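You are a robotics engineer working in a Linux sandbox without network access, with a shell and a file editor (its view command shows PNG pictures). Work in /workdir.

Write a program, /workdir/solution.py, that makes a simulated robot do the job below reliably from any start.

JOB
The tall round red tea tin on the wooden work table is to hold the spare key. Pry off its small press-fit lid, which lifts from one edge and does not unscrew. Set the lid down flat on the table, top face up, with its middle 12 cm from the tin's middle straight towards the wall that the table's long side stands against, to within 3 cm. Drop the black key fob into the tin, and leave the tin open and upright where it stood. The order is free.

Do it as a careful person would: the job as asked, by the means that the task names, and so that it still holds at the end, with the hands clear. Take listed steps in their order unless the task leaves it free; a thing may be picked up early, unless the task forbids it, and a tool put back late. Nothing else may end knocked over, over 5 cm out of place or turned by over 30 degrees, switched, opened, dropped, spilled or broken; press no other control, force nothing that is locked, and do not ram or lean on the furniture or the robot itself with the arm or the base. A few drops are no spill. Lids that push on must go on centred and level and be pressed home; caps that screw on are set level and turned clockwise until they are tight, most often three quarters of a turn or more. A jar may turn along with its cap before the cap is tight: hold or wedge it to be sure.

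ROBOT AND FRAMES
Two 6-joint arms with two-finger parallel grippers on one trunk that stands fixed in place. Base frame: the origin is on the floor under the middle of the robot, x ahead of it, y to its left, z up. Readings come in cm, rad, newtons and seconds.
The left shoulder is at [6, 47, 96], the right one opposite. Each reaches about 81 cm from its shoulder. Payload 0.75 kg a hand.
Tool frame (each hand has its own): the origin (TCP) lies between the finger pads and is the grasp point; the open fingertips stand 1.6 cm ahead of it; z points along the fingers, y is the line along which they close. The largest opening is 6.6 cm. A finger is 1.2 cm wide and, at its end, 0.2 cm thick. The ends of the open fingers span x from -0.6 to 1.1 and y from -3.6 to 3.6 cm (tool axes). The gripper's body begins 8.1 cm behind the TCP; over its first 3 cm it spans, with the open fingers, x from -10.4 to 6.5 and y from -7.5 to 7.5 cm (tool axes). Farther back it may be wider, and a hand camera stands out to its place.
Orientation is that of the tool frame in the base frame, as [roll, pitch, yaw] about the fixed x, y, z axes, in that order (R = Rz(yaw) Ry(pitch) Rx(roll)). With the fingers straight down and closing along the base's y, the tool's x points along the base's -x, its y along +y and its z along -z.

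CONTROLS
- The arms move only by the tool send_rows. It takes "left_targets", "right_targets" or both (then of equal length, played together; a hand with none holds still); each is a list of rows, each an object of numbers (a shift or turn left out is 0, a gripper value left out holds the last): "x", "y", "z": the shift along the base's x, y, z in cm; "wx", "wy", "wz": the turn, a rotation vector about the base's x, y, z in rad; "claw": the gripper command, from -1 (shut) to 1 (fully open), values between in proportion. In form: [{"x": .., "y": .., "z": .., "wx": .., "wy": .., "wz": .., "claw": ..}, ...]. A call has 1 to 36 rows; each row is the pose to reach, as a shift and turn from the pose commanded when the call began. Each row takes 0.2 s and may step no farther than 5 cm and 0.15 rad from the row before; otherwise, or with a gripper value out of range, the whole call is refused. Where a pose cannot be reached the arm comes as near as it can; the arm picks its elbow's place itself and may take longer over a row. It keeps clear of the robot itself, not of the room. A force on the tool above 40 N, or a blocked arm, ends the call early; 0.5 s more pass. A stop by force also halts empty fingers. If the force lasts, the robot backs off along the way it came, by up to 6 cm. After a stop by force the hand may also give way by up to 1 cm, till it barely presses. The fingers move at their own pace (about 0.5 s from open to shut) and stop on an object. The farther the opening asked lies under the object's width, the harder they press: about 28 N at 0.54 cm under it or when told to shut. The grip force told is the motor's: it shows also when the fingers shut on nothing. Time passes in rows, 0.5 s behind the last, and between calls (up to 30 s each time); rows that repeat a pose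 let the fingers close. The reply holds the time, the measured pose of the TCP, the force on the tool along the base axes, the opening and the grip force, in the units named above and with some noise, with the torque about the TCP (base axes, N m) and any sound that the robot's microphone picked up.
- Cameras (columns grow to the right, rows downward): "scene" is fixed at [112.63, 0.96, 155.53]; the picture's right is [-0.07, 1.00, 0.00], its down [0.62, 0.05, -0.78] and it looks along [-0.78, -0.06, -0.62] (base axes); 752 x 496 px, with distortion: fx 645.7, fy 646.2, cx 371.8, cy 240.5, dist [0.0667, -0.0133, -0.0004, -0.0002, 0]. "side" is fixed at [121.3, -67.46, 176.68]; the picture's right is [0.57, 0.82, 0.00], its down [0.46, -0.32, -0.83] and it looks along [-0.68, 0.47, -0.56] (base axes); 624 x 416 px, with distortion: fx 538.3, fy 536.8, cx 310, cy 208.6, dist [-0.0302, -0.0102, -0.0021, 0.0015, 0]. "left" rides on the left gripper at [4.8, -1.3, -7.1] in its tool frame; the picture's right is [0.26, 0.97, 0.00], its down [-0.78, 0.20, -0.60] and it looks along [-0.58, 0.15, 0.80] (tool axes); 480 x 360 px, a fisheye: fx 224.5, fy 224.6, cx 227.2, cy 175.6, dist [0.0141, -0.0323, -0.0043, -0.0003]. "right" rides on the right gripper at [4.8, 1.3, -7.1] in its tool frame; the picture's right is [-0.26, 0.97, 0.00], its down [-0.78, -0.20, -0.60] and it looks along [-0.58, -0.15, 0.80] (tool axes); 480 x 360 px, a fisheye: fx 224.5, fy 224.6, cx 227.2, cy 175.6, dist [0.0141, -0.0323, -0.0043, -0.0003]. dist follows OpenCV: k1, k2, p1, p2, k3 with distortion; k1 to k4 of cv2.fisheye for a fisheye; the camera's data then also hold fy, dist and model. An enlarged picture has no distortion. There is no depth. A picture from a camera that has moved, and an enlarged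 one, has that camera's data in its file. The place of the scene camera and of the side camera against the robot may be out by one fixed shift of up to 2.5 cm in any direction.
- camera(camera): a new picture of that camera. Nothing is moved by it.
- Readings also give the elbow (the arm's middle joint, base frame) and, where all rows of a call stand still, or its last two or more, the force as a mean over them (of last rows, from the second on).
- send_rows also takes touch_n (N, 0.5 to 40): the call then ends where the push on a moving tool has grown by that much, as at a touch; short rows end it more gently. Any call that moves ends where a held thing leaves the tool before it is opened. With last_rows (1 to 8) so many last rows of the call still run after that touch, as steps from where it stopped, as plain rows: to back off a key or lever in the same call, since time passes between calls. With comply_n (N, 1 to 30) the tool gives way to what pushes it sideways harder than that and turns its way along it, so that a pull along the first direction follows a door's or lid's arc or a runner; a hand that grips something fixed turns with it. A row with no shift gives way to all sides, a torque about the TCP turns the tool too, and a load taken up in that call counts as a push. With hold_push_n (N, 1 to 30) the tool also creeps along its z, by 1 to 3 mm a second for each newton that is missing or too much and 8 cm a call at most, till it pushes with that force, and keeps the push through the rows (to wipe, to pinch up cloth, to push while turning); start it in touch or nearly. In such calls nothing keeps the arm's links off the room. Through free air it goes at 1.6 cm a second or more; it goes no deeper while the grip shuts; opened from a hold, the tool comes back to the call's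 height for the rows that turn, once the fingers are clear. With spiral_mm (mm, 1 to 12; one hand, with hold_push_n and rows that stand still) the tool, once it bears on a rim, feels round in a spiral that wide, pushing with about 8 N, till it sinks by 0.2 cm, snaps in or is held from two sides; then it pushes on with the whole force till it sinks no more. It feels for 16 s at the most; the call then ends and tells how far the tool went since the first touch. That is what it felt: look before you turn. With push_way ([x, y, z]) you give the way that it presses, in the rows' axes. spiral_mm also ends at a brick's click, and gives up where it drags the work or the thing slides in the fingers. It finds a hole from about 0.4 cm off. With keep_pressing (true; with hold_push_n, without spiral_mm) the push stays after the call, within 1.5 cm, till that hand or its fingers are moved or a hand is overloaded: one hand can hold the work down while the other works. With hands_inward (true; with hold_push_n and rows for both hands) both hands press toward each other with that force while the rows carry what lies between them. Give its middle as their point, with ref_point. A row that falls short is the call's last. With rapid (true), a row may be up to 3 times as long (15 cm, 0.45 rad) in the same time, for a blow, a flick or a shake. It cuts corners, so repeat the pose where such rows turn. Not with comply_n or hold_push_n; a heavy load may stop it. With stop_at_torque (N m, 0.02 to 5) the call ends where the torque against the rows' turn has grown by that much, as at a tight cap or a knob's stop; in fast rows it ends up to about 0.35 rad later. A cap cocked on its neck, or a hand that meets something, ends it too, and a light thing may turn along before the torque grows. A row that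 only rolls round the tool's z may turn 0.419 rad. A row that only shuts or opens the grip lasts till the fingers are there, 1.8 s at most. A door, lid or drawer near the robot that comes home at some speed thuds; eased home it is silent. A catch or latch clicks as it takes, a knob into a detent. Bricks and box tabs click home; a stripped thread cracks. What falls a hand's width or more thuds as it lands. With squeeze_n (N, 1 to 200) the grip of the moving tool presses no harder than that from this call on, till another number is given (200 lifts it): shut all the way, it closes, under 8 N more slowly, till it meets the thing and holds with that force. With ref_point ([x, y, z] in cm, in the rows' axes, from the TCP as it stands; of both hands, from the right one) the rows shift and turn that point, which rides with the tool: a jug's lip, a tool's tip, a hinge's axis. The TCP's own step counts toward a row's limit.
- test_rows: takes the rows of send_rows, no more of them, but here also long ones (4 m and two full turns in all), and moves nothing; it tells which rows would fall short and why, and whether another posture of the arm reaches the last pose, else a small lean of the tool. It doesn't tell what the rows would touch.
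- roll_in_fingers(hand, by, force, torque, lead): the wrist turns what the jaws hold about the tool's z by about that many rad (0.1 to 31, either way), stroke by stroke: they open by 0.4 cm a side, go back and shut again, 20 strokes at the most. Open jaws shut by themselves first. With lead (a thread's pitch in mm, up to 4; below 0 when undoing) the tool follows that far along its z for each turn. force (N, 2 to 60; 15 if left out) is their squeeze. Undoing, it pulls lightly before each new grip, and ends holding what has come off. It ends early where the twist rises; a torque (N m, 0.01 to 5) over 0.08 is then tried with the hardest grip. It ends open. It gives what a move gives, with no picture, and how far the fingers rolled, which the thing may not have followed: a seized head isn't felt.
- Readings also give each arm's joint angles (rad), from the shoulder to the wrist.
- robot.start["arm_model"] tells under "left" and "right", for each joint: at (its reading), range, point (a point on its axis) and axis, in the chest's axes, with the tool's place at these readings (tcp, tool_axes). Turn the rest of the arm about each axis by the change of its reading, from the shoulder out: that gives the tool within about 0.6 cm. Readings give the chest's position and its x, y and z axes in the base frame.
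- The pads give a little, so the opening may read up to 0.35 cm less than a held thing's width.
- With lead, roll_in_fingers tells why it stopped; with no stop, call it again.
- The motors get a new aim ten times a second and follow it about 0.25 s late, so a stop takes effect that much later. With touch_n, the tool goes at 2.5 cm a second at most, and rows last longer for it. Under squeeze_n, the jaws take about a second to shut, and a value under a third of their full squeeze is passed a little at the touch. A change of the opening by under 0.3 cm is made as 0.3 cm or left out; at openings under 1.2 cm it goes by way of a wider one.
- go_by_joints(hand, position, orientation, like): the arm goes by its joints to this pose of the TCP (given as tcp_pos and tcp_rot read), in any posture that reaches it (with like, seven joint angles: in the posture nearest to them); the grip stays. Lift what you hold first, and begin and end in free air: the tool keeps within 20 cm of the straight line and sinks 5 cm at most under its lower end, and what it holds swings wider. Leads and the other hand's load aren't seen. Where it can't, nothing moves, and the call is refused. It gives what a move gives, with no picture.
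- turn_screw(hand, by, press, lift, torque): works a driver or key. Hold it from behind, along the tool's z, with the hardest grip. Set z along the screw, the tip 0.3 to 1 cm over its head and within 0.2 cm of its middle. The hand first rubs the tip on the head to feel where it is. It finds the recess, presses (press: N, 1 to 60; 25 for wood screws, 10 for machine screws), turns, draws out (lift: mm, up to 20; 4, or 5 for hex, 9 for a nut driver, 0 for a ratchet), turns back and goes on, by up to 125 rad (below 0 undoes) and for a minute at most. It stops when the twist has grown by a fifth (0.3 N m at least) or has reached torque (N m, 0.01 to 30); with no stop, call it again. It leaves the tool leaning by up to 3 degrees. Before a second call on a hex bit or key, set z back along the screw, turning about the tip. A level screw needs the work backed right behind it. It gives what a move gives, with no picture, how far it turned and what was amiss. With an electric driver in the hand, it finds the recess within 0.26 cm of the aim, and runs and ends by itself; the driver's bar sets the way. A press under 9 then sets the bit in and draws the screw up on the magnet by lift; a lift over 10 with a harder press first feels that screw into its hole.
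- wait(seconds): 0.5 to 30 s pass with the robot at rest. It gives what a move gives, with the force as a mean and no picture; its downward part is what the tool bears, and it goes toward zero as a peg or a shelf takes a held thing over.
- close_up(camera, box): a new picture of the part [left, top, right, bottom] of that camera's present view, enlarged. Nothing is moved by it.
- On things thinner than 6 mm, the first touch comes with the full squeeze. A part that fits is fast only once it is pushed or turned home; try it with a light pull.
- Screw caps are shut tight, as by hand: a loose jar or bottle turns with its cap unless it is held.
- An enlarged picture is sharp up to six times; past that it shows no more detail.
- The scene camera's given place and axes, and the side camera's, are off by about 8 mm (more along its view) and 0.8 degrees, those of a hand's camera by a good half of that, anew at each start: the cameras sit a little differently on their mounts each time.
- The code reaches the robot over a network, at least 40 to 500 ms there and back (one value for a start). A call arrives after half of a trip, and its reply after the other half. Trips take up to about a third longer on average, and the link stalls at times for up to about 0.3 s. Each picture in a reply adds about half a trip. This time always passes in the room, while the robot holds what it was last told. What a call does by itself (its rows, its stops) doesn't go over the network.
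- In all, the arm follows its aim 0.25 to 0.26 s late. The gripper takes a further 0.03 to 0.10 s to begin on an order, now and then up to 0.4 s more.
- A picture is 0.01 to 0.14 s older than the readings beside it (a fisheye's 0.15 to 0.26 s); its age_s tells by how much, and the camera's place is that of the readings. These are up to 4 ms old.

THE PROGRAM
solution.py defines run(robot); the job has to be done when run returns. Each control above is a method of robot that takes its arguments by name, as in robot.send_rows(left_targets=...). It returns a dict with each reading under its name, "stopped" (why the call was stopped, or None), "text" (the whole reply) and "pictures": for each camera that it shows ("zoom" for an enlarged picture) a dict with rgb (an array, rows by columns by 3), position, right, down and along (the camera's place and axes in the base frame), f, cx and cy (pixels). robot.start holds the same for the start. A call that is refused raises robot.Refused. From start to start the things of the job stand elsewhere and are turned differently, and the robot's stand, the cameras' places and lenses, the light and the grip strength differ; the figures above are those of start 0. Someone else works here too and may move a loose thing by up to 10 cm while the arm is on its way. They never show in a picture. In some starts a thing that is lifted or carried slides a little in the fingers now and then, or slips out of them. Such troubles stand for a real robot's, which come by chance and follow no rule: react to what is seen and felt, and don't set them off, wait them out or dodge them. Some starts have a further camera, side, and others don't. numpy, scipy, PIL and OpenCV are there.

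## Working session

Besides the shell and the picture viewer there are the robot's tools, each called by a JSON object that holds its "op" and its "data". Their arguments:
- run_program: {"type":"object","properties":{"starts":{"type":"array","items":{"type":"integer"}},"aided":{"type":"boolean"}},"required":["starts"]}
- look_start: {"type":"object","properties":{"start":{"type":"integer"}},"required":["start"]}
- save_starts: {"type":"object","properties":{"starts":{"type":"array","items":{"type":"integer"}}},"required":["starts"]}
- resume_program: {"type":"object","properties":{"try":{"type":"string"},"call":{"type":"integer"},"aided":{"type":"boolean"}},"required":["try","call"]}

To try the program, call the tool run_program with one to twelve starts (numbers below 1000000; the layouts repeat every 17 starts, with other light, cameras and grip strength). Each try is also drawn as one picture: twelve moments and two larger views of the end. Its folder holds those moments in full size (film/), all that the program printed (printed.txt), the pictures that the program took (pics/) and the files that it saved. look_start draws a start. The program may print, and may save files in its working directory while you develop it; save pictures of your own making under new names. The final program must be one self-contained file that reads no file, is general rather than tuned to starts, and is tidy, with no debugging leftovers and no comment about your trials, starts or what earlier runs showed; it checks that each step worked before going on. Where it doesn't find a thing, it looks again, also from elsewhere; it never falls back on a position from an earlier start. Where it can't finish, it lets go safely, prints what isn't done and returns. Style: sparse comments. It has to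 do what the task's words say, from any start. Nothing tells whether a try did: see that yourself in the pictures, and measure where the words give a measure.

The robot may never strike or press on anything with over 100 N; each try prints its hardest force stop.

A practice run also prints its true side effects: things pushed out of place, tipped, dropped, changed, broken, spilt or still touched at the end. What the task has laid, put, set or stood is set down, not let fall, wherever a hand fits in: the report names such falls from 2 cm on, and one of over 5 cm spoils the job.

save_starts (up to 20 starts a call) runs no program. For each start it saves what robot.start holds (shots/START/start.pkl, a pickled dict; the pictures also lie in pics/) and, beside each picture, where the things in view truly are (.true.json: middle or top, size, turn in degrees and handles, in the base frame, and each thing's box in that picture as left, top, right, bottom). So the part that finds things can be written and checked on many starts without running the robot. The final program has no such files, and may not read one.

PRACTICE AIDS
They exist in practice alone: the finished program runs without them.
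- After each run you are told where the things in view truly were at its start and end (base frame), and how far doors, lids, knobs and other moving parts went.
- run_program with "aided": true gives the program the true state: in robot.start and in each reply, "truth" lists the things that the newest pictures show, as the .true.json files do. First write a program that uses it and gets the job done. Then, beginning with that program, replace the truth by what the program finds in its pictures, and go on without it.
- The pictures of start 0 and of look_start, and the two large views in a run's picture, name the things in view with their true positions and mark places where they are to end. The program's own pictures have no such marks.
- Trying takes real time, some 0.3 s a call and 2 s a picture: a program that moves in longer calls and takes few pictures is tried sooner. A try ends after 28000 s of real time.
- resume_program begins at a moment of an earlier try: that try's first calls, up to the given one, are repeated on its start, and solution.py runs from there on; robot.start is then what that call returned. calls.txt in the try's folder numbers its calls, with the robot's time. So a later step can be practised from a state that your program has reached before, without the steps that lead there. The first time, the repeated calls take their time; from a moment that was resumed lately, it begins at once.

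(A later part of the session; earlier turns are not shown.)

```bash
cd /workdir/dev; cat p_see.py p_room2.py; cat tail.py; cat build.sh
```

```text
def blur(image, sigma):
    return cv2.GaussianBlur(image, (0, 0), sigma)


def sample(image, uv):
    flat = uv.reshape(-1, 2)
    return ndimage.map_coordinates(image, [flat[:, 1], flat[:, 0]], order=1, mode="nearest").reshape(uv.shape[:-1])


class View:
    """A picture with its camera model and a mask of the parts that nothing known hides."""

    def __init__(self, picture):
        self.rgb = np.asarray(picture["rgb"], np.float32)
        self.origin = np.array(picture["position"], float)
        self.axes = np.column_stack([picture["right"], picture["down"], picture["along"]])
        self.focal = np.array([picture["f"], picture.get("fy", picture["f"])], float)
        self.centre = np.array([picture["cx"], picture["cy"]], float)
        self.model, self.dist = picture.get("model"), picture.get("dist")
        self.size = np.array(self.rgb.shape[1::-1])
        self.free = np.pad(np.ones(self.size[::-1] - 6, np.uint8), 3)

    @cached_property
    def red(self):
        r, g, b = np.moveaxis(blur(self.rgb, 1.0), -1, 0)
        return np.minimum(r - g, r - 2 * g + b) / (r + 12)

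    @cached_property
    def dark(self):
        return -0.4 * np.log(blur(self.rgb, 1.0)[..., :2].mean(-1) + 15)

    def project(self, points):
        c = (np.asarray(points, float) - self.origin) @ self.axes
        xy = c[..., :2] / np.maximum(c[..., 2:], 0.05)
        r2 = (xy ** 2).sum(-1, keepdims=True) + 1e-12
        if self.model == "fisheye":
            angle = np.arctan(np.sqrt(r2))
            xy = xy / np.sqrt(r2) * angle * np.polyval([*self.dist[::-1], 1], angle ** 2)
        elif self.model:
            k1, k2, p1, p2, k3 = self.dist
            r2 = np.minimum(r2, 1.5)
            mixed = 2 * (np.clip(xy, -1, 1) @ [p2, p1])[..., None]
            xy = xy * (np.polyval([k3, k2, k1, 1], r2) + mixed) + r2 * [p2, p1]
        return np.where(c[..., 2:] > 0, xy, 100 * xy + 1) * self.focal + self.centre

    def pixels_per_cm(self, point):
        return self.focal[0] / np.linalg.norm(point - self.origin)

    def sees(self, uv):
        u, v = np.moveaxis(np.clip(uv.round(), 0, self.size - 1).astype(int), -1, 0)
        return self.free[v, u] > 0

    def hide(self, points, margin=3):
        ahead = (points - self.origin) @ self.axes[:, 2] > 0.5
        if ahead.any():
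            hull = cv2.convexHull(self.project(points[ahead]).round().astype(np.int32))
            cv2.fillConvexPoly(self.free, hull, 0)
            cv2.polylines(self.free, [hull], True, 0, 2 * margin)

    def from_above(self, image, height):
        """An image of this view as a map of the level plane at that height, and the cells that it shows."""
        uv = self.project(np.dstack([GRID, np.full(GRID.shape[:2], height)])).astype(np.float32)
        return cv2.remap(image, uv, None, cv2.INTER_LINEAR), self.sees(uv)


def rings(*profile):
    around = np.linspace(0, 2 * np.pi, 64, endpoint=False)
    return np.concatenate([np.c_[r * np.cos(around), r * np.sin(around), np.full(64, z)] for r, z in profile])


def rounded_box(half, corner, edge):
    points = []
    for a, e in product(np.radians(np.arange(7.5, 360, 15)), np.radians([-90, -65, -40, -15, 15, 40, 65, 90])):
        way = np.array([np.cos(a), np.sin(a), np.sin(e)])
        radius = corner - edge + edge * np.cos(e)
        points.append(np.sign(way) * (half - [corner, corner, edge]) + way * [radius, radius, edge])
    return np.array(points)


# The tin's origin is the middle of its mouth; the lid's and the fob's is their middle.
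TIN_BODY = rings((TIN_RADIUS, -TIN_HEIGHT), (TIN_RADIUS, -3.9), (4.22, -3.4), (3.85, -2.6), (2.93, -1.95))
TIN_NECK = rings((NECK_RADIUS, -1.9), (NECK_RADIUS, 0))
LID = rings((LID_RADIUS, -LID_HEIGHT / 2), (LID_RADIUS, LID_HEIGHT / 2))
LID_CORE = rings((1.6, 0))[::11]
TIN_HULL = 1.05 * np.r_[TIN_BODY, LID + LID_SEAT * UP]
FOB = rounded_box(FOB_HALF, 0.6, 0.5)
FOB_BUTTONS = [np.array([(x + a, b, 0.8) for a, b in product((-0.54, 0.54), (-0.81, 0.81))]) for x in (-1.63, 0, 1.63)]


def outline(view, points, place, axes):
    """Points along the outline of a convex body, in its own axes, and their outward normals in the picture."""
    points = points[(place + points @ axes.T - view.origin) @ view.axes[:, 2] > 1.5]
    if len(points) < 3:
        return np.zeros((0, 3)), np.zeros((0, 2))
    loop = points[cv2.convexHull(view.project(place + points @ axes.T).astype(np.float32), returnPoints=False)[:, 0]]
    loop = np.r_[loop, loop[:1]]
    lengths = np.r_[0, np.cumsum(np.linalg.norm(np.diff(loop, axis=0), axis=1) + 1e-9)]
    at = np.arange(0.05, lengths[-1], 0.12)
    here, ahead = (np.column_stack([np.interp(s, lengths, c) for c in loop.T]) for s in (at, at + 0.01))
    along = view.project(place + ahead @ axes.T) - view.project(place + here @ axes.T)
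    return here, unit(along[:, ::-1] * [1, -1] + 1e-12)


def covered(view, points, body, place, axes):
    """Which of the points lie within the body's outline in the picture."""
    hull = cv2.convexHull(view.project(place + body @ axes.T).astype(np.float32))
    return np.array([cv2.pointPolygonTest(hull, tuple(uv), True) > -3
                     for uv in view.project(place + points @ axes.T).tolist()], bool)


def tin_edges(view, place, axes, closed):
    """The red edges of the tin: its upper body, its top, the gold band on its shoulder and its mouth."""
    top = LID + LID_SEAT * UP if closed else TIN_NECK
    eye = (view.origin - place) @ axes
    points, normals = outline(view, TIN_BODY, place, axes)
    keep = (points[:, 2] > -11) & ~covered(view, points, top, place, axes)
    parts = [(points[keep], normals[keep])]
    points, normals = outline(view, top, place, axes)
    keep = ~covered(view, points, TIN_BODY, place, axes)
    parts.append((points[keep], normals[keep]))
    bands = [((2.93, -1.95), -1)] + ([((LID_RADIUS, -1.75), 1)] if closed else [((2.61, -1.75), 1), ((2.23, 0), -1)])
    for band, sign in bands:
        points, normals = outline(view, rings(band), place, axes)
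        keep = (unit(points * LEVEL) * unit((eye - points) * LEVEL)).sum(1) > 0.05
        parts.append((points[keep], sign * normals[keep]))
    return parts


def lid_edges(view, place, axes):
    return [outline(view, LID, place, axes)]


def fob_edges(view, place, axes, held=False, buttons=True):
    """The fob's outline and buttons. On the table its lower edges are lost in its shadow and mirror image."""
    points, normals = outline(view, FOB, place, axes)
    keep = held | (points[:, 2] > -0.3)
    parts = [(points[keep], normals[keep])]
    if buttons and unit(view.origin - place) @ axes[:, 2] > 0.2:
        parts += [(p, -n) for p, n in (outline(view, button, place, axes) for button in FOB_BUTTONS)]
    return parts


def finger_edges(view, place, axes, opening):
    parts = []
    for (a, b), side in product(FINGER_EDGES, (1, -1)):
        points = (np.linspace(a, b, 22)[1:-1] + [0, opening / 2, 0]) * [1, side, 1]
        along = side * np.gradient(view.project(place + points @ axes.T), axis=0)
        parts.append((points, unit(along[:, ::-1] * [1, -1])))
    return parts


def nearest_edges(view, cue, uv, normals, reach):
    """Where the cue drops most along each normal, and by how much."""
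    def profile(image, offsets):
        at = uv[:, None] + offsets[..., None] * normals[:, None]
        return sum(sample(image, at + k * normals[:, None, ::-1] * [1, -1]) for k in (-1.5, 0, 1.5)) / 3

    steps = np.arange(-reach - 2, reach + 2.1, 0.5)
    values = profile(cue, steps[None])
    drops, steps = values[:, :-8] - values[:, 8:], steps[4:-4]
    best = np.argmax(drops * (1 - 0.5 * (steps / reach) ** 2), axis=1)
    fine = np.arange(-3, 3.1, 0.5)
    colours = np.stack([profile(view.rgb[..., c], steps[best, None] + fine) for c in range(3)], -1)
    weights = ((colours[:, 2:] - colours[:, :-2]) ** 2).sum(-1) + 1e-9
    offsets = steps[best] + weights @ fine[1:-1] / weights.sum(1)
    return uv + offsets[:, None] * normals, drops.max(1)


# turns: how far the shape may be turned about its own axes from where it is expected.
Shape = namedtuple("Shape", "name cue edges radius turns")
CLOSED_TIN = Shape("tin", "red", partial(tin_edges, closed=True), 7, (0.06, 0.06, 0.001))
OPEN_TIN = Shape("tin", "red", partial(tin_edges, closed=False), 7, (0.06, 0.06, 0.001))
LOOSE_LID = Shape("lid", "red", lid_edges, 4, (0.06, 0.06, 0.001))
FOB_FACE_UP = Shape("fob", "dark", fob_edges, 5, (0.06, 0.06, 0.1))
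FOB_FACE_DOWN = FOB_FACE_UP._replace(edges=partial(fob_edges, buttons=False))
TINS, FOBS = (CLOSED_TIN, OPEN_TIN), (FOB_FACE_UP, FOB_FACE_DOWN)

# shown: share of the edges in view; match: share of these that were found; doubt: uncertainty of the place.
Sighting = namedtuple("Sighting", "shape place axes shown match doubt", defaults=(np.eye(3), 0.0, 0.0, np.inf))


def fit(view, guess, reach, turns=None):
    """Moves a guessed sighting by up to reach (one number, or one for each base axis) onto the picture's edges."""
    shape, place, axes = guess[:3]
    cue, turns, reach = getattr(view, shape.cue), turns or shape.turns, np.broadcast_to(reach, 3)

    def edges_at(x):
        pose = place + x[:3], axes @ turn(x[3:])
        points, normals = (np.concatenate(part) for part in zip(*shape.edges(view, *pose)))
        return points, normals, pose[0] + points @ pose[1].T

    spread = np.r_[reach / 2, turns]
    scale = view.pixels_per_cm(place)
    step = max(reach.max() / 10, 0.12)
    probe = max(step * scale, 2.5)
    across = np.arange(-reach.max(), reach.max() + 0.01, step)
    depths = np.linspace(-1, 1, 7) * reach.max() * (scale * reach.max() > 0.02 * view.focal[0])
    ray = unit(place - view.origin)
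    right = unit(np.cross(view.axes[:, 1], ray))
    shifts = np.array(list(product(across, across, np.unique(depths)))) @ [right, np.cross(ray, right), ray]
    best, x = -np.inf, np.zeros(6)
    for yaw in np.linspace(-2, 2, 1 + 2 * int(turns[2] / 0.05)) * turns[2] * (turns[2] >= 0.05):
        _, normals, world = edges_at(np.r_[np.zeros(5), yaw])
        few = slice(None, None, len(world) // 60 + 1)
        uv, out = view.project(world[few] + shifts[:, None]), probe * normals[few]
        drop = np.clip(sample(cue, uv - out) - sample(cue, uv + out), -0.3, 0.3)
        score = (drop * view.sees(uv - out) * view.sees(uv + out)).sum(1) / (len(out) + 1)
        score -= 0.01 * ((shifts / reach.max()) ** 2).sum(1)
        if score.max() > best:
            best, x = score.max(), np.r_[shifts[score.argmax()], 0, 0, yaw]

    for window in np.maximum(np.array([1.6, 1.0, 0.6, 0.3, 0]) * probe, 3):
        points, normals, world = edges_at(x)
        uv = view.project(world)
        visible = view.sees(uv)
        found, strength = nearest_edges(view, cue, uv, normals, window)
        use = visible & view.sees(found) & (strength > 0.07)
        if use.sum() < 15:
            return Sighting(shape, place, axes)

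        def errors(x):
            uv = view.project(place + x[:3] + points[use] @ (axes @ turn(x[3:])).T)
            return ((uv - found[use]) * normals[use]).sum(1)

        soft = window / 4
        result = least_squares(lambda dx: np.r_[soft * np.arcsinh(errors(x + dx) / soft), 2 * (x + dx) / spread],
                               np.zeros(6), x_scale=spread)
        x = x + result.x
    good = np.abs(errors(x)) < max(1.5, 0.07 * scale)
    covariance = 4 * np.linalg.inv(result.jac.T @ result.jac)
    return Sighting(shape, place + x[:3], axes @ turn(x[3:]), visible.mean(), good.sum() / visible.sum(),
                    np.sqrt(np.trace(covariance[:3, :3])))


def track(view, guesses, reach, doubt=0.4):
    """Finds a thing again from the first of the guessed sightings that matches well, else from the best."""
    fits = []
    for guess, within in product(guesses, (reach, reach / 3)):
        fits.append(fit(view, guess, within))
        if fits[-1].match > 0.8 and fits[-1].doubt < doubt:
            return fits[-1]
    seen = max(fits, key=lambda seen: seen.match * (seen.doubt < doubt))
    if seen.match < 0.55 or seen.doubt > doubt:
        raise Trouble(f"the {seen.shape.name} is not where it was")
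    return seen


def red_patches(view, height, least, most):
    """Middles of the red patches whose area, taken at that height, lies within the limits."""
    red, seen = view.from_above(view.red, height)
    mask = cv2.morphologyEx(((red > 0.2) & seen).astype(np.uint8), cv2.MORPH_OPEN, np.ones((5, 5)))
    count, labels, stats, _ = cv2.connectedComponentsWithStats(cv2.morphologyEx(mask, cv2.MORPH_CLOSE, np.ones((7, 7))))
    return [np.r_[GRID[labels == k].mean(0), height] for k in range(1, count)
            if least < stats[k, cv2.CC_STAT_AREA] * CELL ** 2 < most]


def tin_guesses(view):
    return [(place + (TIN_HEIGHT - 11) * UP, np.eye(3)) for place in red_patches(view, TABLE_TOP + 11, 60, 600)]


def lid_guesses(view):
    return [(place, np.eye(3)) for place in red_patches(view, TABLE_TOP + LID_HEIGHT / 2, 8, 70)]


def woodiness(rgb):
    r, g, b = np.moveaxis(rgb, -1, 0)
    return np.minimum(2 * (r - g), 1.5 * (g - b)) / (r + 15)


def on_wood(view, seen):
    """Whether the table shows round a lid or fob."""
    half = FOB_HALF * [1.3, 1.65, 0] if seen.shape.name == "fob" else (LID_RADIUS + 1.8) * LEVEL
    uv = view.project(seen.place + rings((1, 0)) * half @ seen.axes.T)
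    wood = sample(woodiness(blur(view.rgb, 2)), uv) > 0.06
    return wood[view.sees(uv)].sum() > 0.65 * view.sees(uv).sum()


def fob_guesses(view):
    """Places and axes of the dark oblongs that lie on wood, the most fob-like first."""
    rgb, seen = view.from_above(blur(view.rgb, 0.7), TABLE_TOP + 1)
    around = cv2.morphologyEx(blur(rgb[..., 0], 1.5) * seen, cv2.MORPH_CLOSE, np.ones((33, 33)))
    dark = np.where(seen, np.clip((1 - rgb[..., 0] / (around + 3)) / 0.7, 0, 1), 0.4).astype(np.float32)
    wood = np.where(seen, woodiness(rgb) > 0.1, 0.5).astype(np.float32)
    patch = np.stack(np.meshgrid(*[np.arange(-24, 25) * CELL] * 2, indexing="ij"), -1)
    yaws, scores = np.arange(18) * np.pi / 18, []
    for yaw in yaws:
        beyond = (np.abs(patch @ rot_z(yaw)[:2, :2]) - FOB_HALF[:2]).max(-1)
        rim, border = ((band / band.sum()).astype(np.float32) for band in
                       ((beyond < -0.1) & (beyond > -0.9), (beyond > 0.6) & (beyond < 1.6)))
        scores.append(cv2.filter2D(dark, -1, rim - border) * (cv2.filter2D(wood, -1, border - rim) > 0.3))
    score = np.max(scores, axis=0)
    peaks = np.argwhere((score == ndimage.maximum_filter(score, 25)) & (score > 0.35))
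    return [(np.r_[GRID[i, j], TABLE_TOP + FOB_HALF[2]], rot_z(yaws[np.argmax([s[i, j] for s in scores])]))
            for i, j in sorted(peaks, key=lambda peak: -score[tuple(peak)])]


def find_wall(views, tin):
    """Unit vector towards the wall and the wall's distance along it. The grain tells the table's long way and its
    edges the exact angle. The long side at the wall is the one farther out, as the wall must pass clear of the robot."""
    grain, cells, borders = 0j, [], []
    for view in views:
        rgb, seen = view.from_above(view.rgb, TABLE_TOP)
        wood = ndimage.binary_opening((woodiness(blur(rgb, 1.5)) > 0.1) & seen, np.ones((9, 9)))
        labels = ndimage.label(wood)[0]
        wood = np.isin(labels, labels[wood & (np.linalg.norm(GRID - tin[:2], axis=-1) < 25)])
        inner = ndimage.minimum_filter(wood, 11)
        slope = np.gradient(blur(np.log(rgb.sum(-1) + 20), 1.5))
        slope = (slope[0] + 1j * slope[1])[inner]
        grain += (slope ** 2 / (np.abs(slope) ** 2 + 1e-4)).sum()
        cells.append(GRID[wood])
        borders.append(GRID[wood & ~ndimage.minimum_filter(wood, 3) & ndimage.minimum_filter(seen, 7, mode="constant")])
    cells = np.concatenate(cells)
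    if len(cells) * CELL ** 2 < 500:
        return None

    def straightness(angle):
        return sum((ndimage.gaussian_filter1d(1.0 * np.histogram(across, 1200, (-150, 150))[0], 2) ** 2).sum()
                   for border in borders for across in (border @ rot_z(angle)[:2, :2]).T)

    normal = rot_z(max(np.angle(grain) / 2 + np.linspace(-0.15, 0.15, 31), key=straightness))[:, 0]
    low, high = np.percentile(cells @ normal[:2], [0.3, 99.7])
    return (normal, high) if high > -low else (-normal, -low)


def hand_balls(opening):
    """Balls (x, y, z, radius) that cover a hand, in tool axes; the first eight are the fingers."""
    finger = [(0.45, 0.1, 1.05, 0.55), (0.3, 0.6, -0.6, 1.1), (0.2, 1.2, -2.8, 1.9), (0.2, 1.6, -5.5, 2.6)]
    balls = [(x, side * (y + opening / 2), z, r) for x, y, z, r in finger for side in (-1, 1)]
    balls += [(0, y, -9.3, 3.0) for y in (-5.5, -2.75, 0, 2.75, 5.5)]
    balls += [(5.0, y, -8.3, 1.9) for y in (-1.3, 1.3)]
    balls += [(-4.5, 0, -11.5, 2.5), (-8.3, -1, -11.3, 2.9), (-8.3, 1, -11.3, 2.9)]
    balls += [(0, 0, z, 3.8) for z in (-13.5, -17, -20.5)]
    return np.array(balls)


class Room:
    """What the arms have to keep clear of: the table, the robot's platform, the wall and the things, as posts."""

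    POSTS = {"tin": [(0, TIN_RADIUS, 16.3), (0, LID_RADIUS, 19)], "lid": [(0, LID_RADIUS, LID_HEIGHT)],
             "fob": [(along, 1.8, 1.5) for along in (-2, 0, 2)]}

    def __init__(self):
        self.wall = None
        self.things = {}

    def gaps(self, centres, radii, ignore=None):
        x, z = centres[:, 0], centres[:, 2]
        gaps = [z - TABLE_TOP, np.hypot(np.maximum(x - PLATFORM_FRONT, 0), np.maximum(z - PLATFORM_TOP, 0)) - 1]
        if self.wall is not None:
            gaps.append(self.wall[1] - centres @ self.wall[0])
        for name, seen in self.things.items():
            for along, radius, height in self.POSTS[name] * (name != ignore):
                side = np.linalg.norm((centres - seen.place - along * seen.axes[:, 0])[:, :2], axis=1) - radius
                gaps.append(np.hypot(np.maximum(side, 0), np.maximum(z - TABLE_TOP - height, 0)))
        return np.min(gaps, axis=0) - radii




# ---- dev logging ----
import time as _time, sys as _sys
np.set_printoptions(precision=2, suppress=True, linewidth=220)
_log = open("log.txt", "w")
_state = {"t": 0, "n": 0, "truth": {}}
def L(*a):
    print("%4d %6.1f" % (_state["n"], _state["t"]), *a, file=_log, flush=True)
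def _tr():
    return " ".join("%s%s y%d t%d" % (k, v["centre"], v["yaw"], v["tilt"]) for k, v in _state["truth"].items())
class _Spy:
    def __init__(s, r):
        s._r = r; s.start = r.start; s.Refused = r.Refused
    def __getattr__(s, k):
        f = getattr(s._r, k)
        def g(**kw):
            r = f(**kw); _state["n"] += 1; _state["t"] = r.get("time", _state["t"])
            for t in r.get("truth") or []:
                n = {"round red tea caddy": "T", "round red tea caddy lid": "L", "key fob": "F"}.get(t["name"])
                if n: _state["truth"][n] = t
            if k == "send_rows":
                h = "left" if "left_targets" in kw else "right"; rows = kw[h + "_targets"]
                L("  rows", h[0], len(rows), np.array([rows[-1].get(c, 0) for c in "xyz"]), rows[-1].get("claw", ""), "->", np.array(r[h + "_tcp_pos"]), np.array(r[h + "_tcp_rot"]),
                  "F", np.round(r[h + "_wrist_force"]), "o", r[h + "_opening"], r["stopped"] or "", *[l for l in r["text"].split("\n") if l.startswith("heard")], _tr() if {_sys._getframe(i).f_code.co_name for i in (3, 4)} & {"pry", "lower", "drop_fob", "open_tin", "insert", "turn_lid", "take_lid"} else "")
            else:
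                L("  pic", k, kw, _tr())
            return r
        return g
_fit0 = fit
def fit(view, guess, reach, turns=None):
    s = _fit0(view, guess, reach, turns)
    name, edges, place = s.shape.name, s.shape.edges, guess.place
    L("  fit", name + ("-" if getattr(edges, "keywords", {}).get("buttons") is False else ""), s.place, "moved", s.place - place, "up", s.axes[:, 2], "s %.2f m %.2f d %.2f" % (s.shown, s.match, s.doubt))
    im = (255 * (view.rgb[:, :, ::-1] / 255.) ** .6).astype(np.uint8).copy(); im[view.free == 0] = im[view.free == 0] * .8 + [30, 0, 0]
    for p, n in edges(view, s.place, s.axes):
        for u in view.project(s.place + p @ s.axes.T)[::2]:
            if np.abs(u).max() < 5000: cv2.circle(im, tuple(np.round(u).astype(int).tolist()), 1, (0, 255, 0), -1)
    cv2.imwrite("fit%03d_%s_%02d.jpg" % (_state["n"], name[:3], int(s.match * 99)), im, [cv2.IMWRITE_JPEG_QUALITY, 80])
    return s
_ow0 = on_wood
def on_wood(view, seen):
    half = FOB_HALF * [1.3, 1.65, 0] if seen.shape.name == "fob" else (LID_RADIUS + 1.8) * LEVEL
    uv = view.project(seen.place + rings((1, 0)) * half @ seen.axes.T)
    w = sample(woodiness(blur(view.rgb, 2)), uv)[view.sees(uv)]
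    r = _ow0(view, seen); L("  fit wood", r, len(w), np.percentile(w, [10, 35, 60]) if len(w) else "")
    return r
def _wrap(cls, name):
    f = getattr(cls, name)
    def g(self, *a, **k):
        L(name); t = _time.process_time()
        try:
            r = f(self, *a, **k)
        except Trouble as e:
            L(name, "TROUBLE", e); raise
        if name.startswith("plan"): L(name, "->", r and (r[0].hand, np.array(r[1], float), *r[2:]), "%.1fs" % (_time.process_time() - t))
        if name == "survey": L("survey -> tin", self.tin.place, "lid", self.lid and self.lid.place, "goal", self.lid_goal(), "fob", self.fob and self.fob.place, "wall", self.room.wall[0][:2], round(self.room.wall[1]), "|", _tr())
        return r
    setattr(cls, name, g)
for _n in DEV_WRAP.split():
    if hasattr(Job, _n): _wrap(Job, _n)
_wrap(Arm, "set_down")
def run(robot):
    Job(_Spy(robot)).work()
#!/bin/bash
cd /workdir/dev
cat p_head.py p_kin2.py p_see.py p_room2.py p_arm2.py p_job.py > clean.py
if [ "$1" = final ]; then cp clean.py ../solution.py; else
(cat clean.py; echo 'DEV_WRAP="survey open_tin pry lay_lid move_lid turn_lid take_lid drop_fob plan_lid plan_fob take flip_lid shift_fob"'; cat tail.py; [ -n "$1" ] && cat $1) > ../solution.py; fi
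python3 -m pyflakes clean.py 2>/dev/null; python3 -c "import ast;ast.parse(open('/workdir/solution.py').read())"; wc -l clean.py
```

{"op": "resume_program", "data": {"try": "018_start53", "call": 50, "aided": true}}

```text
start 53: the program ran to its end; ended at 209 s after 111 calls; force stops 0; side effects: none; picture: runs/020_start53/film.png
truly, at the start (base frame, cm): round red tea caddy middle [42.1, 12.1, 87.3], turned -180.0 degrees; round red tea caddy lid middle [42.1, 12.1, 95.9], turned -180.0 degrees; work table top [100.0, 35.5, 78.0], turned -180.0 degrees; key fob middle [34.8, -3.0, 78.7], turned 172.0 degrees; round caddy top [42.1, 12.1, 78.4], turned -180.0 degrees
truly, at the end (base frame, cm): round red tea caddy middle [42.1, 12.1, 87.3], turned -179.0 degrees; round red tea caddy lid middle [41.5, 24.9, 79.1], turned -70.0 degrees; work table top [100.0, 35.5, 78.0], turned -180.0 degrees; key fob middle [34.8, -3.0, 78.7], turned 172.0 degrees; round caddy top [42.1, 12.1, 78.4], turned -179.0 degrees
truly, parts that move: bristles turns from -50 (shut) to 50 (open) degrees: -0.9 at the start, -0.9 to -0.9 on the way, -0.9 at the end; bristles turns from -50 (shut) to 50 (open) degrees: 0 at the start, 0 to 0 on the way, 0 at the end; left work table drawer slides from 0 (shut) to 330 (open) mm: 0 at the start, 0 to 0 on the way, 0 at the end; bristles turns from -50 (shut) to 50 (open) degrees: -0.9 at the start, -0.9 to -0.9 on the way, -0.9 at the end; bristles turns from -50 (shut) to 50 (open) degrees: 0 at the start, 0 to 0 on the way, 0 at the end; bristles turns from -50 (shut) to 50 (open) degrees: -0.9 at the start, -0.9 to -0.9 on the way, -0.9 at the end; bristles turns from -50 (shut) to 50 (open)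 degrees: -0.9 at the start, -0.9 to -0.9 on the way, -0.9 at the end; bristles turns from -50 (shut) to 50 (open) degrees: 0 at the start, 0 to 0 on the way, 0 at the end
```

```bash
cd /workdir; cat runs/020_start53/printed.txt | head -20; cut -c1-230 runs/020_start53/log.txt | grep -v "fit " | head -90; ls runs/020_start53 | head -60
```

```text
   0    0.0 survey
   1   57.8   rows l 9 [  3.27 -17.5   -8.62]  -> [ 32.82  29.78 108.12] [-3.14  0.01  2.58] F [2. 0. 6.] o 6.55  
   2   57.8   pic camera {'camera': 'left'} T[42.1, 12.1, 87.3] y-179 t0 L[41.7, 24.1, 79.1] y166 t0 F[34.8, -3.0, 78.7] y172 t0
   3   57.8   pic camera {'camera': 'left'} T[42.1, 12.1, 87.3] y-179 t0 L[41.7, 24.1, 79.1] y166 t0 F[34.8, -3.0, 78.7] y172 t0
   4   60.7   rows l 9 [-2.97 17.4   8.75]  -> [ 30.13  46.89 115.85] [3.14 0.   3.13] F [ 1. -1. -9.] o 6.55  
   5   63.2   rows r 9 [ 3.21 17.51 -8.33]  -> [ 33.38 -29.8  107.86] [-3.13 -0.01 -2.58] F [1. 1. 7.] o 6.61  
   6   63.2   pic camera {'camera': 'right'} T[42.1, 12.1, 87.3] y-179 t0 L[41.7, 24.1, 79.1] y166 t0 F[34.8, -3.0, 78.7] y172 t0
   7   63.2   pic camera {'camera': 'right'} T[42.1, 12.1, 87.3] y-179 t0 L[41.7, 24.1, 79.1] y166 t0 F[34.8, -3.0, 78.7] y172 t0
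   8   66.1   rows r 9 [ -3.57 -17.2    9.02]  -> [ 30.08 -46.57 115.82] [ 3.14 -0.   -3.13] F [ 1.  1. -9.] o 6.61  
   9   69.2   rows l 12 [  6.1  -21.38  -4.66]  -> [ 35.9   25.81 111.78] [ 3.14 -0.    2.53] F [-12.   9. -10.] o 6.55  
  10   71.0   rows l 6 [ -4.5  -12.74  -3.91]  -> [ 31.52  13.2  107.47] [-3.14 -0.01  2.21] F [-10.  14.  -7.] o 6.55  
  11   71.0   pic camera {'camera': 'left'} T[42.1, 12.1, 87.3] y-179 t0 L[41.7, 24.1, 79.1] y166 t0 F[34.8, -3.0, 78.7] y172 t0
  12   71.0   pic close_up {'camera': 'left', 'box': [167, 90, 370, 294]} T[42.1, 12.1, 87.3] y-179 t0 L[41.7, 24.1, 79.1] y166 t0 F[34.8, -3.0, 78.7] y172 t0
  13   71.0   pic camera {'camera': 'left'} T[42.1, 12.1, 87.3] y-179 t0 L[41.7, 24.1, 79.1] y166 t0 F[34.8, -3.0, 78.7] y172 t0
  14   71.0   pic camera {'camera': 'right'} T[42.1, 12.1, 87.3] y-179 t0 L[41.7, 24.1, 79.1] y166 t0 F[34.8, -3.0, 78.7] y172 t0
  15   74.7   rows l 8 [ 1.52 16.91  0.97]  -> [ 33.15  29.38 108.18] [3.13 0.   2.57] F [11. -8.  7.] o 6.55  
  16   74.7   pic camera {'camera': 'left'} T[42.1, 12.1, 87.3] y-179 t0 L[41.7, 24.1, 79.1] y166 t0 F[34.8, -3.0, 78.7] y172 t0
  17   74.7   pic close_up {'camera': 'left', 'box': [156, 68, 248, 160]} T[42.1, 12.1, 87.3] y-179 t0 L[41.7, 24.1, 79.1] y166 t0 F[34.8, -3.0, 78.7] y172 t0
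  18   76.2   rows l 1 [-0.    0.08 -0.18]  -> [ 33.2   29.64 108.07] [-3.14  0.    2.57] F [10. -7.  5.] o 6.55  
  19   76.2   pic camera {'camera': 'left'} T[42.1, 12.1, 87.3] y-179 t0 L[41.7, 24.1, 79.1] y166 t0 F[34.8, -3.0, 78.7] y172 t0
  20   76.2   pic close_up {'camera': 'left', 'box': [313, 126, 391, 204]} T[42.1, 12.1, 87.3] y-179 t0 L[41.7, 24.1, 79.1] y166 t0 F[34.8, -3.0, 78.7] y172 t0
  21   80.5   rows l 9 [-3.24 17.34  8.27]  -> [ 30.03  47.12 116.45] [ 3.14  0.01 -3.14] F [ 2. -1. -6.] o 6.55  
  22   82.9   rows r 9 [ 3.29 17.04 -8.68]  -> [ 32.85 -29.87 108.27] [-3.13  0.01 -2.58] F [0. 0. 7.] o 6.61  
  23   82.9   pic camera {'camera': 'right'} T[42.1, 12.1, 87.3] y-179 t0 L[41.7, 24.1, 79.1] y166 t0 F[34.8, -3.0, 78.7] y172 t0
  24   82.9   pic close_up {'camera': 'right', 'box': [435, 123, 480, 183]} T[42.1, 12.1, 87.3] y-179 t0 L[41.7, 24.1, 79.1] y166 t0 F[34.8, -3.0, 78.7] y172 t0
  25   86.8   rows r 9 [ -3.04 -17.13   8.6 ]  -> [ 30.27 -46.65 115.85] [ 3.14 -0.   -3.14] F [ 1.  1. -8.] o 6.61  
  26   89.8   rows l 12 [  6.4  -20.17  -4.67]  -> [ 35.89  27.24 112.11] [-3.14  0.    2.56] F [-11.   8.  -8.] o 6.55  
  27   91.9   rows l 7 [ -4.42 -14.14  -4.25]  -> [ 31.69  13.22 107.69] [ 3.14 -0.01  2.22] F [-10.  14.  -9.] o 6.55  
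  28   91.9   pic camera {'camera': 'left'} T[42.1, 12.1, 87.3] y-179 t0 L[41.7, 24.1, 79.1] y166 t0 F[34.8, -3.0, 78.7] y172 t0
  29   91.9   pic close_up {'camera': 'left', 'box': [364, 79, 440, 155]} T[42.1, 12.1, 87.3] y-179 t0 L[41.7, 24.1, 79.1] y166 t0 F[34.8, -3.0, 78.7] y172 t0
  30   91.9   pic close_up {'camera': 'left', 'box': [375, 0, 451, 56]} T[42.1, 12.1, 87.3] y-179 t0 L[41.7, 24.1, 79.1] y166 t0 F[34.8, -3.0, 78.7] y172 t0
  31   91.9   pic close_up {'camera': 'left', 'box': [111, 87, 207, 183]} T[42.1, 12.1, 87.3] y-179 t0 L[41.7, 24.1, 79.1] y166 t0 F[34.8, -3.0, 78.7] y172 t0
  32   98.1   rows l 12 [ 3.13 23.87  6.89]  -> [ 35.32  36.54 114.45] [-3.14  0.    2.8 ] F [12. -6.  9.] o 6.55  
  33  100.2   rows l 7 [-5.35 10.44  1.49]  -> [ 29.96  47.1  116.18] [3.14 0.01 3.14] F [10. -1.  9.] o 6.55  
  33  100.2 survey -> tin [41.5  11.73 96.6 ] lid [40.3  22.82 78.74] goal [41.44 23.73 78.  ] fob [34.13 -3.94 78.5 ] wall [-0.01  1.  ] 57 | T[42.1, 12.1, 87.3] y-179 t0 L[41.7, 24.1, 79.1] y166 t0 F[34.8, -3.0, 78.7] y172 t0
  33  100.2 turn_lid
  33  100.2 take_lid
  33  100.2 plan_lid
  33  100.2 plan_lid -> ('left', array([-2.09,  0.8 ,  0.  ]), array([41.44, 23.73, 78.  ]), np.float64(-2.356194490192345)) 0.8s
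  33  100.2 take
  34  104.0   rows l 12 [  9.03  -7.45 -10.89]  -> [ 38.39  40.07 105.75] [-2.8   0.11  2.22] F [1. 1. 5.] o 6.55  
  35  107.0   rows l 12 [  4.59  -7.54 -12.26]  -> [43.1  32.39 93.38] [-2.8   0.61  1.54] F [3. 1. 5.] o 6.55  
  36  109.0   rows l 7 [ 0.73 -3.54 -7.5 ]  -> [43.87 28.99 85.88] [-3.11  0.84  1.07] F [4. 0. 4.] o 6.55  
  37  109.0   pic close_up {'camera': 'left', 'box': [128, 0, 328, 192]} T[42.1, 12.1, 87.3] y-179 t0 L[41.7, 24.1, 79.1] y166 t0 F[34.8, -3.0, 78.7] y172 t0
  38  110.7   rows l 4 [-0.17 -2.57 -2.75]  -> [43.7  26.34 83.11] [3.04 0.84 0.97] F [ 5. -0.  5.] o 6.55  
  39  110.7   pic close_up {'camera': 'left', 'box': [159, 52, 300, 193]} T[42.1, 12.1, 87.3] y-179 t0 L[41.7, 24.1, 79.1] y166 t0 F[34.8, -3.0, 78.7] y172 t0
  40  112.3   rows l 3 [-1.17 -2.01 -1.31]  -> [42.54 24.34 81.81] [3.06 0.84 0.99] F [ 4. -0.  5.] o 6.55  
  41  112.3   pic close_up {'camera': 'left', 'box': [140, 40, 323, 222]} T[42.1, 12.1, 87.3] y-179 t0 L[41.7, 24.1, 79.1] y166 t0 F[34.8, -3.0, 78.7] y172 t0
  42  113.4   rows l 1 [-0.01  0.   -0.35]  -> [42.5  24.29 81.45] [3.06 0.84 0.99] F [ 4. -0.  5.] o 6.55  T[42.1, 12.1, 87.3] y-179 t0 L[41.7, 24.1, 79.1] y166 t0 F[34.8, -3.0, 78.7] y172 t0
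  43  114.2   rows l 1 [-0.01  0.   -0.35]  -> [42.41 24.34 81.05] [3.06 0.84 0.99] F [ 2. -0.  4.] o 6.55  T[42.1, 12.1, 87.3] y-179 t0 L[41.7, 24.1, 79.1] y166 t0 F[34.8, -3.0, 78.7] y172 t0
  44  115.0   rows l 1 [-0.    0.   -0.35]  -> [42.35 24.33 80.67] [3.06 0.84 0.99] F [-1.  2.  6.] o 6.55  T[42.1, 12.1, 87.3] y-179 t0 L[41.7, 24.1, 79.1] y166 t0 F[34.8, -3.0, 78.7] y172 t0
  45  115.8   rows l 1 [-0.    0.   -0.35]  -> [42.39 24.3  80.49] [3.06 0.84 0.99] F [-2.  2.  7.] o 6.58  T[42.1, 12.1, 87.3] y-179 t0 L[41.7, 24.1, 79.1] y166 t0 F[34.8, -3.0, 78.7] y172 t0
  46  116.6   rows l 1 [-0.    0.   -0.35]  -> [42.42 24.31 80.48] [3.06 0.84 0.99] F [-6.  5. 14.] o 6.61  T[42.1, 12.1, 87.3] y-179 t0 L[41.7, 24.1, 79.1] y166 t0 F[34.8, -3.0, 78.7] y172 t0
  47  117.5   rows l 1 [ 0.51 -0.11  1.44]  -> [42.42 24.25 80.48] [3.07 0.84 1.  ] F [-5.  1. -2.] o 6.55  T[42.1, 12.1, 87.3] y-179 t0 L[41.7, 24.1, 79.1] y166 t0 F[34.8, -3.0, 78.7] y172 t0
  48  118.3   rows l 1 [-0.17 -0.02  0.3 ]  -> [42.44 24.25 80.49] [3.07 0.84 1.  ] F [ 7. -1. -7.] o 6.55  
  49  119.7   rows l 3 [0 0 0] -1 -> [42.43 24.24 80.51] [3.07 0.84 1.  ] F [ 8.  0. -0.] o 5.18  
  50  121.1   rows l 4 [-0.27  0.15  3.83]  -> [42.26 24.27 84.06] [3.08 0.84 1.  ] F [11. -2. -8.] o 5.18  T[42.1, 12.1, 87.3] y-179 t0 L[41.5, 24.2, 82.7] y166 t1 F[34.8, -3.0, 78.7] y172 t0
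  50  121.1 set_down
  51  124.2   rows l 12 [-0.3  -0.21  1.32]  -> [42.   24.17 86.53] [-2.43  0.42  2.11] F [-15.   4.   2.] o 5.18  
  52  127.2   rows l 12 [-0.06  0.12 -0.05]  -> [41.87 24.23 86.5 ] [-2.43 -0.37  2.84] F [-10.   4.   2.] o 5.18  
  53  130.2   rows l 12 [0.47 0.46 0.19]  -> [42.32 24.51 86.7 ] [ 3.13 -0.76 -2.36] F [-16.   3.   1.] o 5.18  
  54  131.4   rows l 3 [-0.42  0.07 -3.67]  -> [42.15 24.61 83.31] [-3.14 -0.77 -2.36] F [ 4. -2.  4.] o 5.18  
  55  132.2   rows l 1 [-0.01  0.   -0.35]  -> [42.17 24.6  82.93] [-3.14 -0.78 -2.36] F [ 5. -1.  4.] o 5.18  T[42.1, 12.1, 87.3] y-179 t0 L[41.2, 24.2, 82.2] y-45 t88 F[34.8, -3.0, 78.7] y172 t0
  56  133.0   rows l 1 [-0.01  0.   -0.35]  -> [42.18 24.63 82.65] [-3.14 -0.78 -2.36] F [ 4. -1.  5.] o 5.18  T[42.1, 12.1, 87.3] y-179 t0 L[41.1, 24.2, 81.9] y-45 t88 F[34.8, -3.0, 78.7] y172 t0
  57  133.8   rows l 1 [-0.01  0.   -0.35]  -> [42.07 24.65 82.29] [-3.14 -0.78 -2.36] F [ 5. -1.  5.] o 5.18  T[42.1, 12.1, 87.3] y-179 t0 L[41.0, 24.2, 81.6] y-45 t88 F[34.8, -3.0, 78.7] y172 t0
  58  134.7   rows l 1 [-0.01  0.   -0.35]  -> [42.1  24.67 81.9 ] [-3.14 -0.77 -2.36] F [ 4. -1.  4.] o 5.18  T[42.1, 12.1, 87.3] y-179 t0 L[41.1, 24.2, 81.2] y-44 t88 F[34.8, -3.0, 78.7] y172 t0
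  59  135.5   rows l 1 [-0.01  0.   -0.35]  -> [42.05 24.69 81.69] [-3.14 -0.77 -2.36] F [ 4. -1.  4.] o 5.18  T[42.1, 12.1, 87.3] y-179 t0 L[41.0, 24.2, 81.0] y-44 t88 F[34.8, -3.0, 78.7] y172 t0
  60  136.3   rows l 1 [-0.01  0.   -0.35]  -> [42.02 24.66 81.42] [-3.14 -0.77 -2.35] F [5. 0. 6.] o 5.18  T[42.1, 12.1, 87.3] y-179 t0 L[41.0, 24.2, 80.7] y-44 t88 F[34.8, -3.0, 78.7] y172 t0
  61  137.1   rows l 1 [-0.01  0.   -0.35]  -> [42.04 24.65 81.4 ] [-3.14 -0.77 -2.36] F [-1.  1. 10.] o 5.18  T[42.1, 12.1, 87.3] y-179 t0 L[41.0, 24.2, 80.7] y-44 t88 F[34.8, -3.0, 78.7] y172 t0
  62  137.9   rows l 1 [-0.01  0.   -0.35]  -> [42.06 24.64 81.39] [-3.13 -0.78 -2.36] F [-4.  4. 15.] o 5.18  T[42.1, 12.1, 87.3] y-179 t0 L[41.0, 24.2, 80.7] y-44 t88 F[34.8, -3.0, 78.7] y172 t0
  63  138.7   rows l 1 [ 0.36 -0.13  1.82]  -> [42.07 24.63 81.41] [-3.13 -0.78 -2.36] F [ 3. -1. -2.] o 5.18  T[42.1, 12.1, 87.3] y-179 t0 L[41.0, 24.2, 80.7] y-44 t88 F[34.8, -3.0, 78.7] y172 t0
  64  140.2   rows l 3 [0 0 0] 1 -> [42.   24.67 81.37] [-3.13 -0.78 -2.37] F [ 4. -0. -2.] o 6.58  
  65  143.2   rows l 12 [-0.31 -0.33  0.43]  -> [41.85 24.48 81.39] [ 3.14 -0.06 -2.36] F [14. -8. -4.] o 6.58  T[42.1, 12.1, 87.3] y-179 t0 L[41.3, 24.0, 80.7] y-45 t89 F[34.8, -3.0, 78.7] y172 t0
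  66  144.0   rows l 1 [-0.21 -0.16  0.55]  -> [41.78 24.32 81.89] [ 3.14  0.   -2.36] F [14. -8. -5.] o 6.58  T[42.1, 12.1, 87.3] y-179 t0 L[41.3, 24.0, 80.7] y-45 t89 F[34.8, -3.0, 78.7] y172 t0
  67  145.4   rows l 3 [0 0 0] -1 -> [41.7  24.25 81.9 ] [-3.14  0.   -2.36] F [ 6. -4. -1.] o 5.26  T[42.1, 12.1, 87.3] y-179 t0 L[41.5, 23.8, 80.8] y-45 t89 F[34.8, -3.0, 78.7] y172 t0
  68  146.8   rows l 4 [ 0.21 -0.13  4.29]  -> [41.66 24.31 85.88] [ 3.14  0.   -2.36] F [ -1.   2. -10.] o 5.26  T[42.1, 12.1, 87.3] y-179 t0 L[41.5, 23.9, 84.8] y-44 t89 F[34.8, -3.0, 78.7] y172 t0
  68  146.8 set_down
  69  149.5   rows l 10 [ 0.2   0.61 -0.55]  -> [42.06 24.62 86.69] [ 3.14 -0.77 -2.33] F [-17.   4.   2.] o 5.26  
  70  150.3   rows l 1 [-0.16 -0.03 -0.36]  -> [42.07 24.64 86.5 ] [-3.14 -0.77 -2.36] F [-16.   5.   3.] o 5.26  
  71  151.5   rows l 3 [-0.35  0.03 -3.75]  -> [41.87 24.6  83.04] [ 3.13 -0.77 -2.36] F [ 5. -1.  5.] o 5.26  
  72  152.4   rows l 1 [-0.01  0.   -0.35]  -> [41.86 24.61 82.72] [ 3.13 -0.77 -2.36] F [4. 0. 5.] o 5.26  T[42.1, 12.1, 87.3] y-179 t0 L[40.6, 24.0, 81.6] y-62 t134 F[34.8, -3.0, 78.7] y172 t0
  73  153.2   rows l 1 [-0.01  0.   -0.35]  -> [41.86 24.59 82.37] [ 3.13 -0.77 -2.36] F [4. 0. 4.] o 5.26  T[42.1, 12.1, 87.3] y-179 t0 L[40.6, 24.0, 81.3] y-62 t134 F[34.8, -3.0, 78.7] y172 t0
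  74  154.0   rows l 1 [-0.01  0.   -0.35]  -> [41.85 24.59 82.06] [ 3.14 -0.77 -2.36] F [4. 0. 5.] o 5.26  T[42.1, 12.1, 87.3] y-179 t0 L[40.6, 24.0, 80.9] y-62 t134 F[34.8, -3.0, 78.7] y172 t0
  75  154.8   rows l 1 [-0.01  0.   -0.35]  -> [41.82 24.59 81.8 ] [ 3.14 -0.77 -2.36] F [ 3. -0.  6.] o 5.26  T[42.1, 12.1, 87.3] y-179 t0 L[40.6, 24.0, 80.7] y-62 t134 F[34.8, -3.0, 78.7] y172 t0
  76  155.6   rows l 1 [-0.01  0.   -0.35]  -> [41.83 24.59 81.78] [-3.14 -0.78 -2.37] F [ 6.  1. 12.] o 5.26  T[42.1, 12.1, 87.3] y-179 t0 L[40.6, 24.0, 80.7] y-62 t134 F[34.8, -3.0, 78.7] y172 t0
  77  156.4   rows l 1 [-0.01  0.   -0.35]  -> [41.85 24.57 81.77] [-3.13 -0.78 -2.37] F [ 2.  2. 15.] o 5.29  T[42.1, 12.1, 87.3] y-179 t0 L[40.6, 24.0, 80.7] y-62 t134 F[34.8, -3.0, 78.7] y172 t0
  78  157.2   rows l 1 [ 0.3  -0.12  1.89]  -> [41.86 24.55 81.78] [-3.13 -0.78 -2.37] F [15. -4. -4.] o 5.26  T[42.1, 12.1, 87.3] y-179 t0 L[40.6, 23.9, 80.7] y-62 t135 F[34.8, -3.0, 78.7] y172 t0
  79  158.7   rows l 3 [0 0 0] 1 -> [41.78 24.54 81.81] [-3.13 -0.78 -2.37] F [ 6. -1. -5.] o 6.58  
  80  160.6   rows l 6 [0.07 0.08 6.05]  -> [41.68 24.57 87.01] [ 3.13 -0.78 -2.36] F [-2.  1. -9.] o 6.58  
  81  163.6   rows l 12 [-5.35 16.48 21.5 ]  -> [ 37.27  40.6  109.57] [-2.97 -0.19 -3.03] F [10. -2.  2.] o 6.58  
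calls.txt
film
film.png
fit002_fin_83.jpg
fit006_fin_98.jpg
fit012_tin_82.jpg
fit012_tin_99.jpg
fit017_lid_90.jpg
fit020_fob_36.jpg
fit020_fob_67.jpg
fit024_fob_00.jpg
fit029_fob_33.jpg
fit029_fob_60.jpg
fit030_fob_00.jpg
fit031_fob_99.jpg
fit037_lid_90.jpg
fit039_lid_86.jpg
fit041_lid_87.jpg
fit092_tin_84.jpg
fit092_tin_99.jpg
fit095_lid_90.jpg
fit098_fob_41.jpg
fit098_fob_62.jpg
fit099_fob_13.jpg
fit099_fob_33.jpg
fit103_fob_00.jpg
fit108_fob_35.jpg
fit108_fob_60.jpg
fit109_fob_98.jpg
fit109_fob_99.jpg
log.txt
pics
printed.txt
solution.py
```

View /workdir/runs/020_start53/film.png

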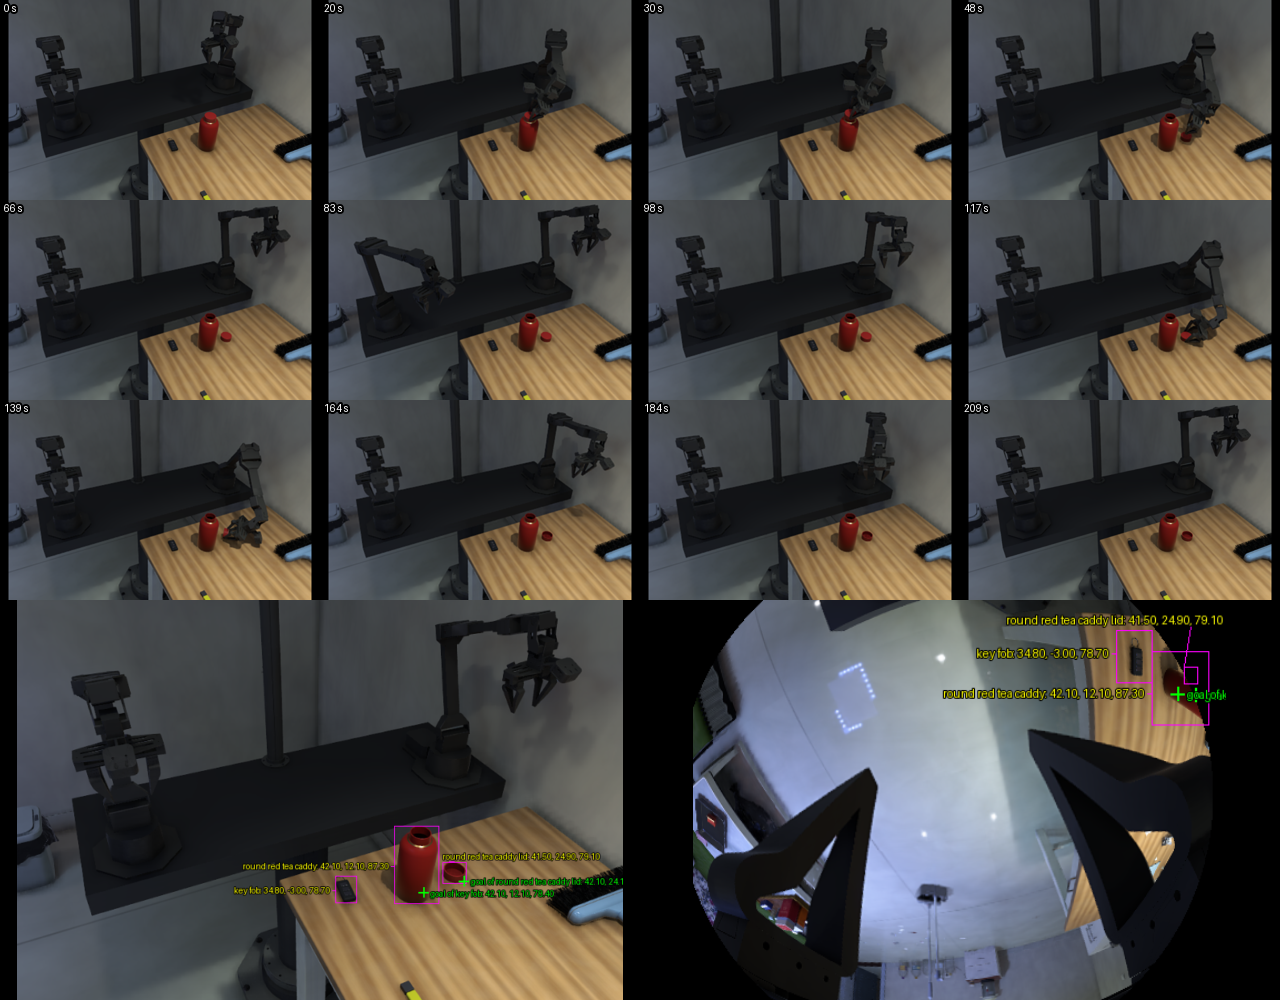

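```bash
cd /workdir; ls runs/020_start53/pics | tail -60 | tr '\n' ' '; python3 dev/mont.py 2 1 1 runs/020_start53/fit017_lid_90.jpg runs/020_start53/fit095_lid_90.jpg; cat dev/mont.py
```

```text
074_zoom.json 074_zoom.png 076_left.json 076_left.png 077_right.json 077_right.png 079_left.json 079_left.png 080_zoom.json 080_zoom.png 082_left.json 082_left.png 083_zoom.json 083_zoom.png 088_right.json 088_right.png 089_zoom.json 089_zoom.png 094_left.json 094_left.png 095_zoom.json 095_zoom.png 096_zoom.json 096_zoom.png 097_zoom.json 097_zoom.png 105_zoom.json 105_zoom.png 108_zoom.json 108_zoom.png 110_zoom.json 110_zoom.png 160_left.json 160_left.png 164_right.json 164_right.png 168_left.json 168_left.png 169_zoom.json 169_zoom.png 172_left.json 172_left.png 173_zoom.json 173_zoom.png 175_left.json 175_left.png 176_zoom.json 176_zoom.png 177_zoom.json 177_zoom.png 180_right.json 180_right.png 181_zoom.json 181_zoom.png 186_left.json 186_left.png 187_zoom.json 187_zoom.png 188_zoom.json 188_zoom.png import cv2,glob,sys,numpy as np,os
def mont(files,out,cols=3,scale=1.0,gamma=1.0):
    ims=[]
    for f in files:
        im=cv2.imread(f)
        if gamma!=1: im=(255*(im/255.)**gamma).astype(np.uint8)
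        im=cv2.resize(im,None,fx=scale,fy=scale,interpolation=cv2.INTER_AREA if scale<1 else cv2.INTER_CUBIC)
        cv2.putText(im,os.path.basename(f)[:-4],(4,14),0,.5,(0,255,255),1); ims.append(im)
    h=max(i.shape[0] for i in ims);w=max(i.shape[1] for i in ims)
    ims=[cv2.copyMakeBorder(i,0,h-i.shape[0],0,w-i.shape[1],0) for i in ims]
    cols=min(cols,len(ims))
    while len(ims)%cols: ims.append(ims[0]*0)
    cv2.imwrite(out,np.vstack([np.hstack(ims[i:i+cols]) for i in range(0,len(ims),cols)]))
if __name__=='__main__':
    cols,scale,gamma=int(sys.argv[1]),float(sys.argv[2]),float(sys.argv[3])
    mont(sys.argv[4:],'/workdir/pics/t.png',cols,scale,gamma)
```

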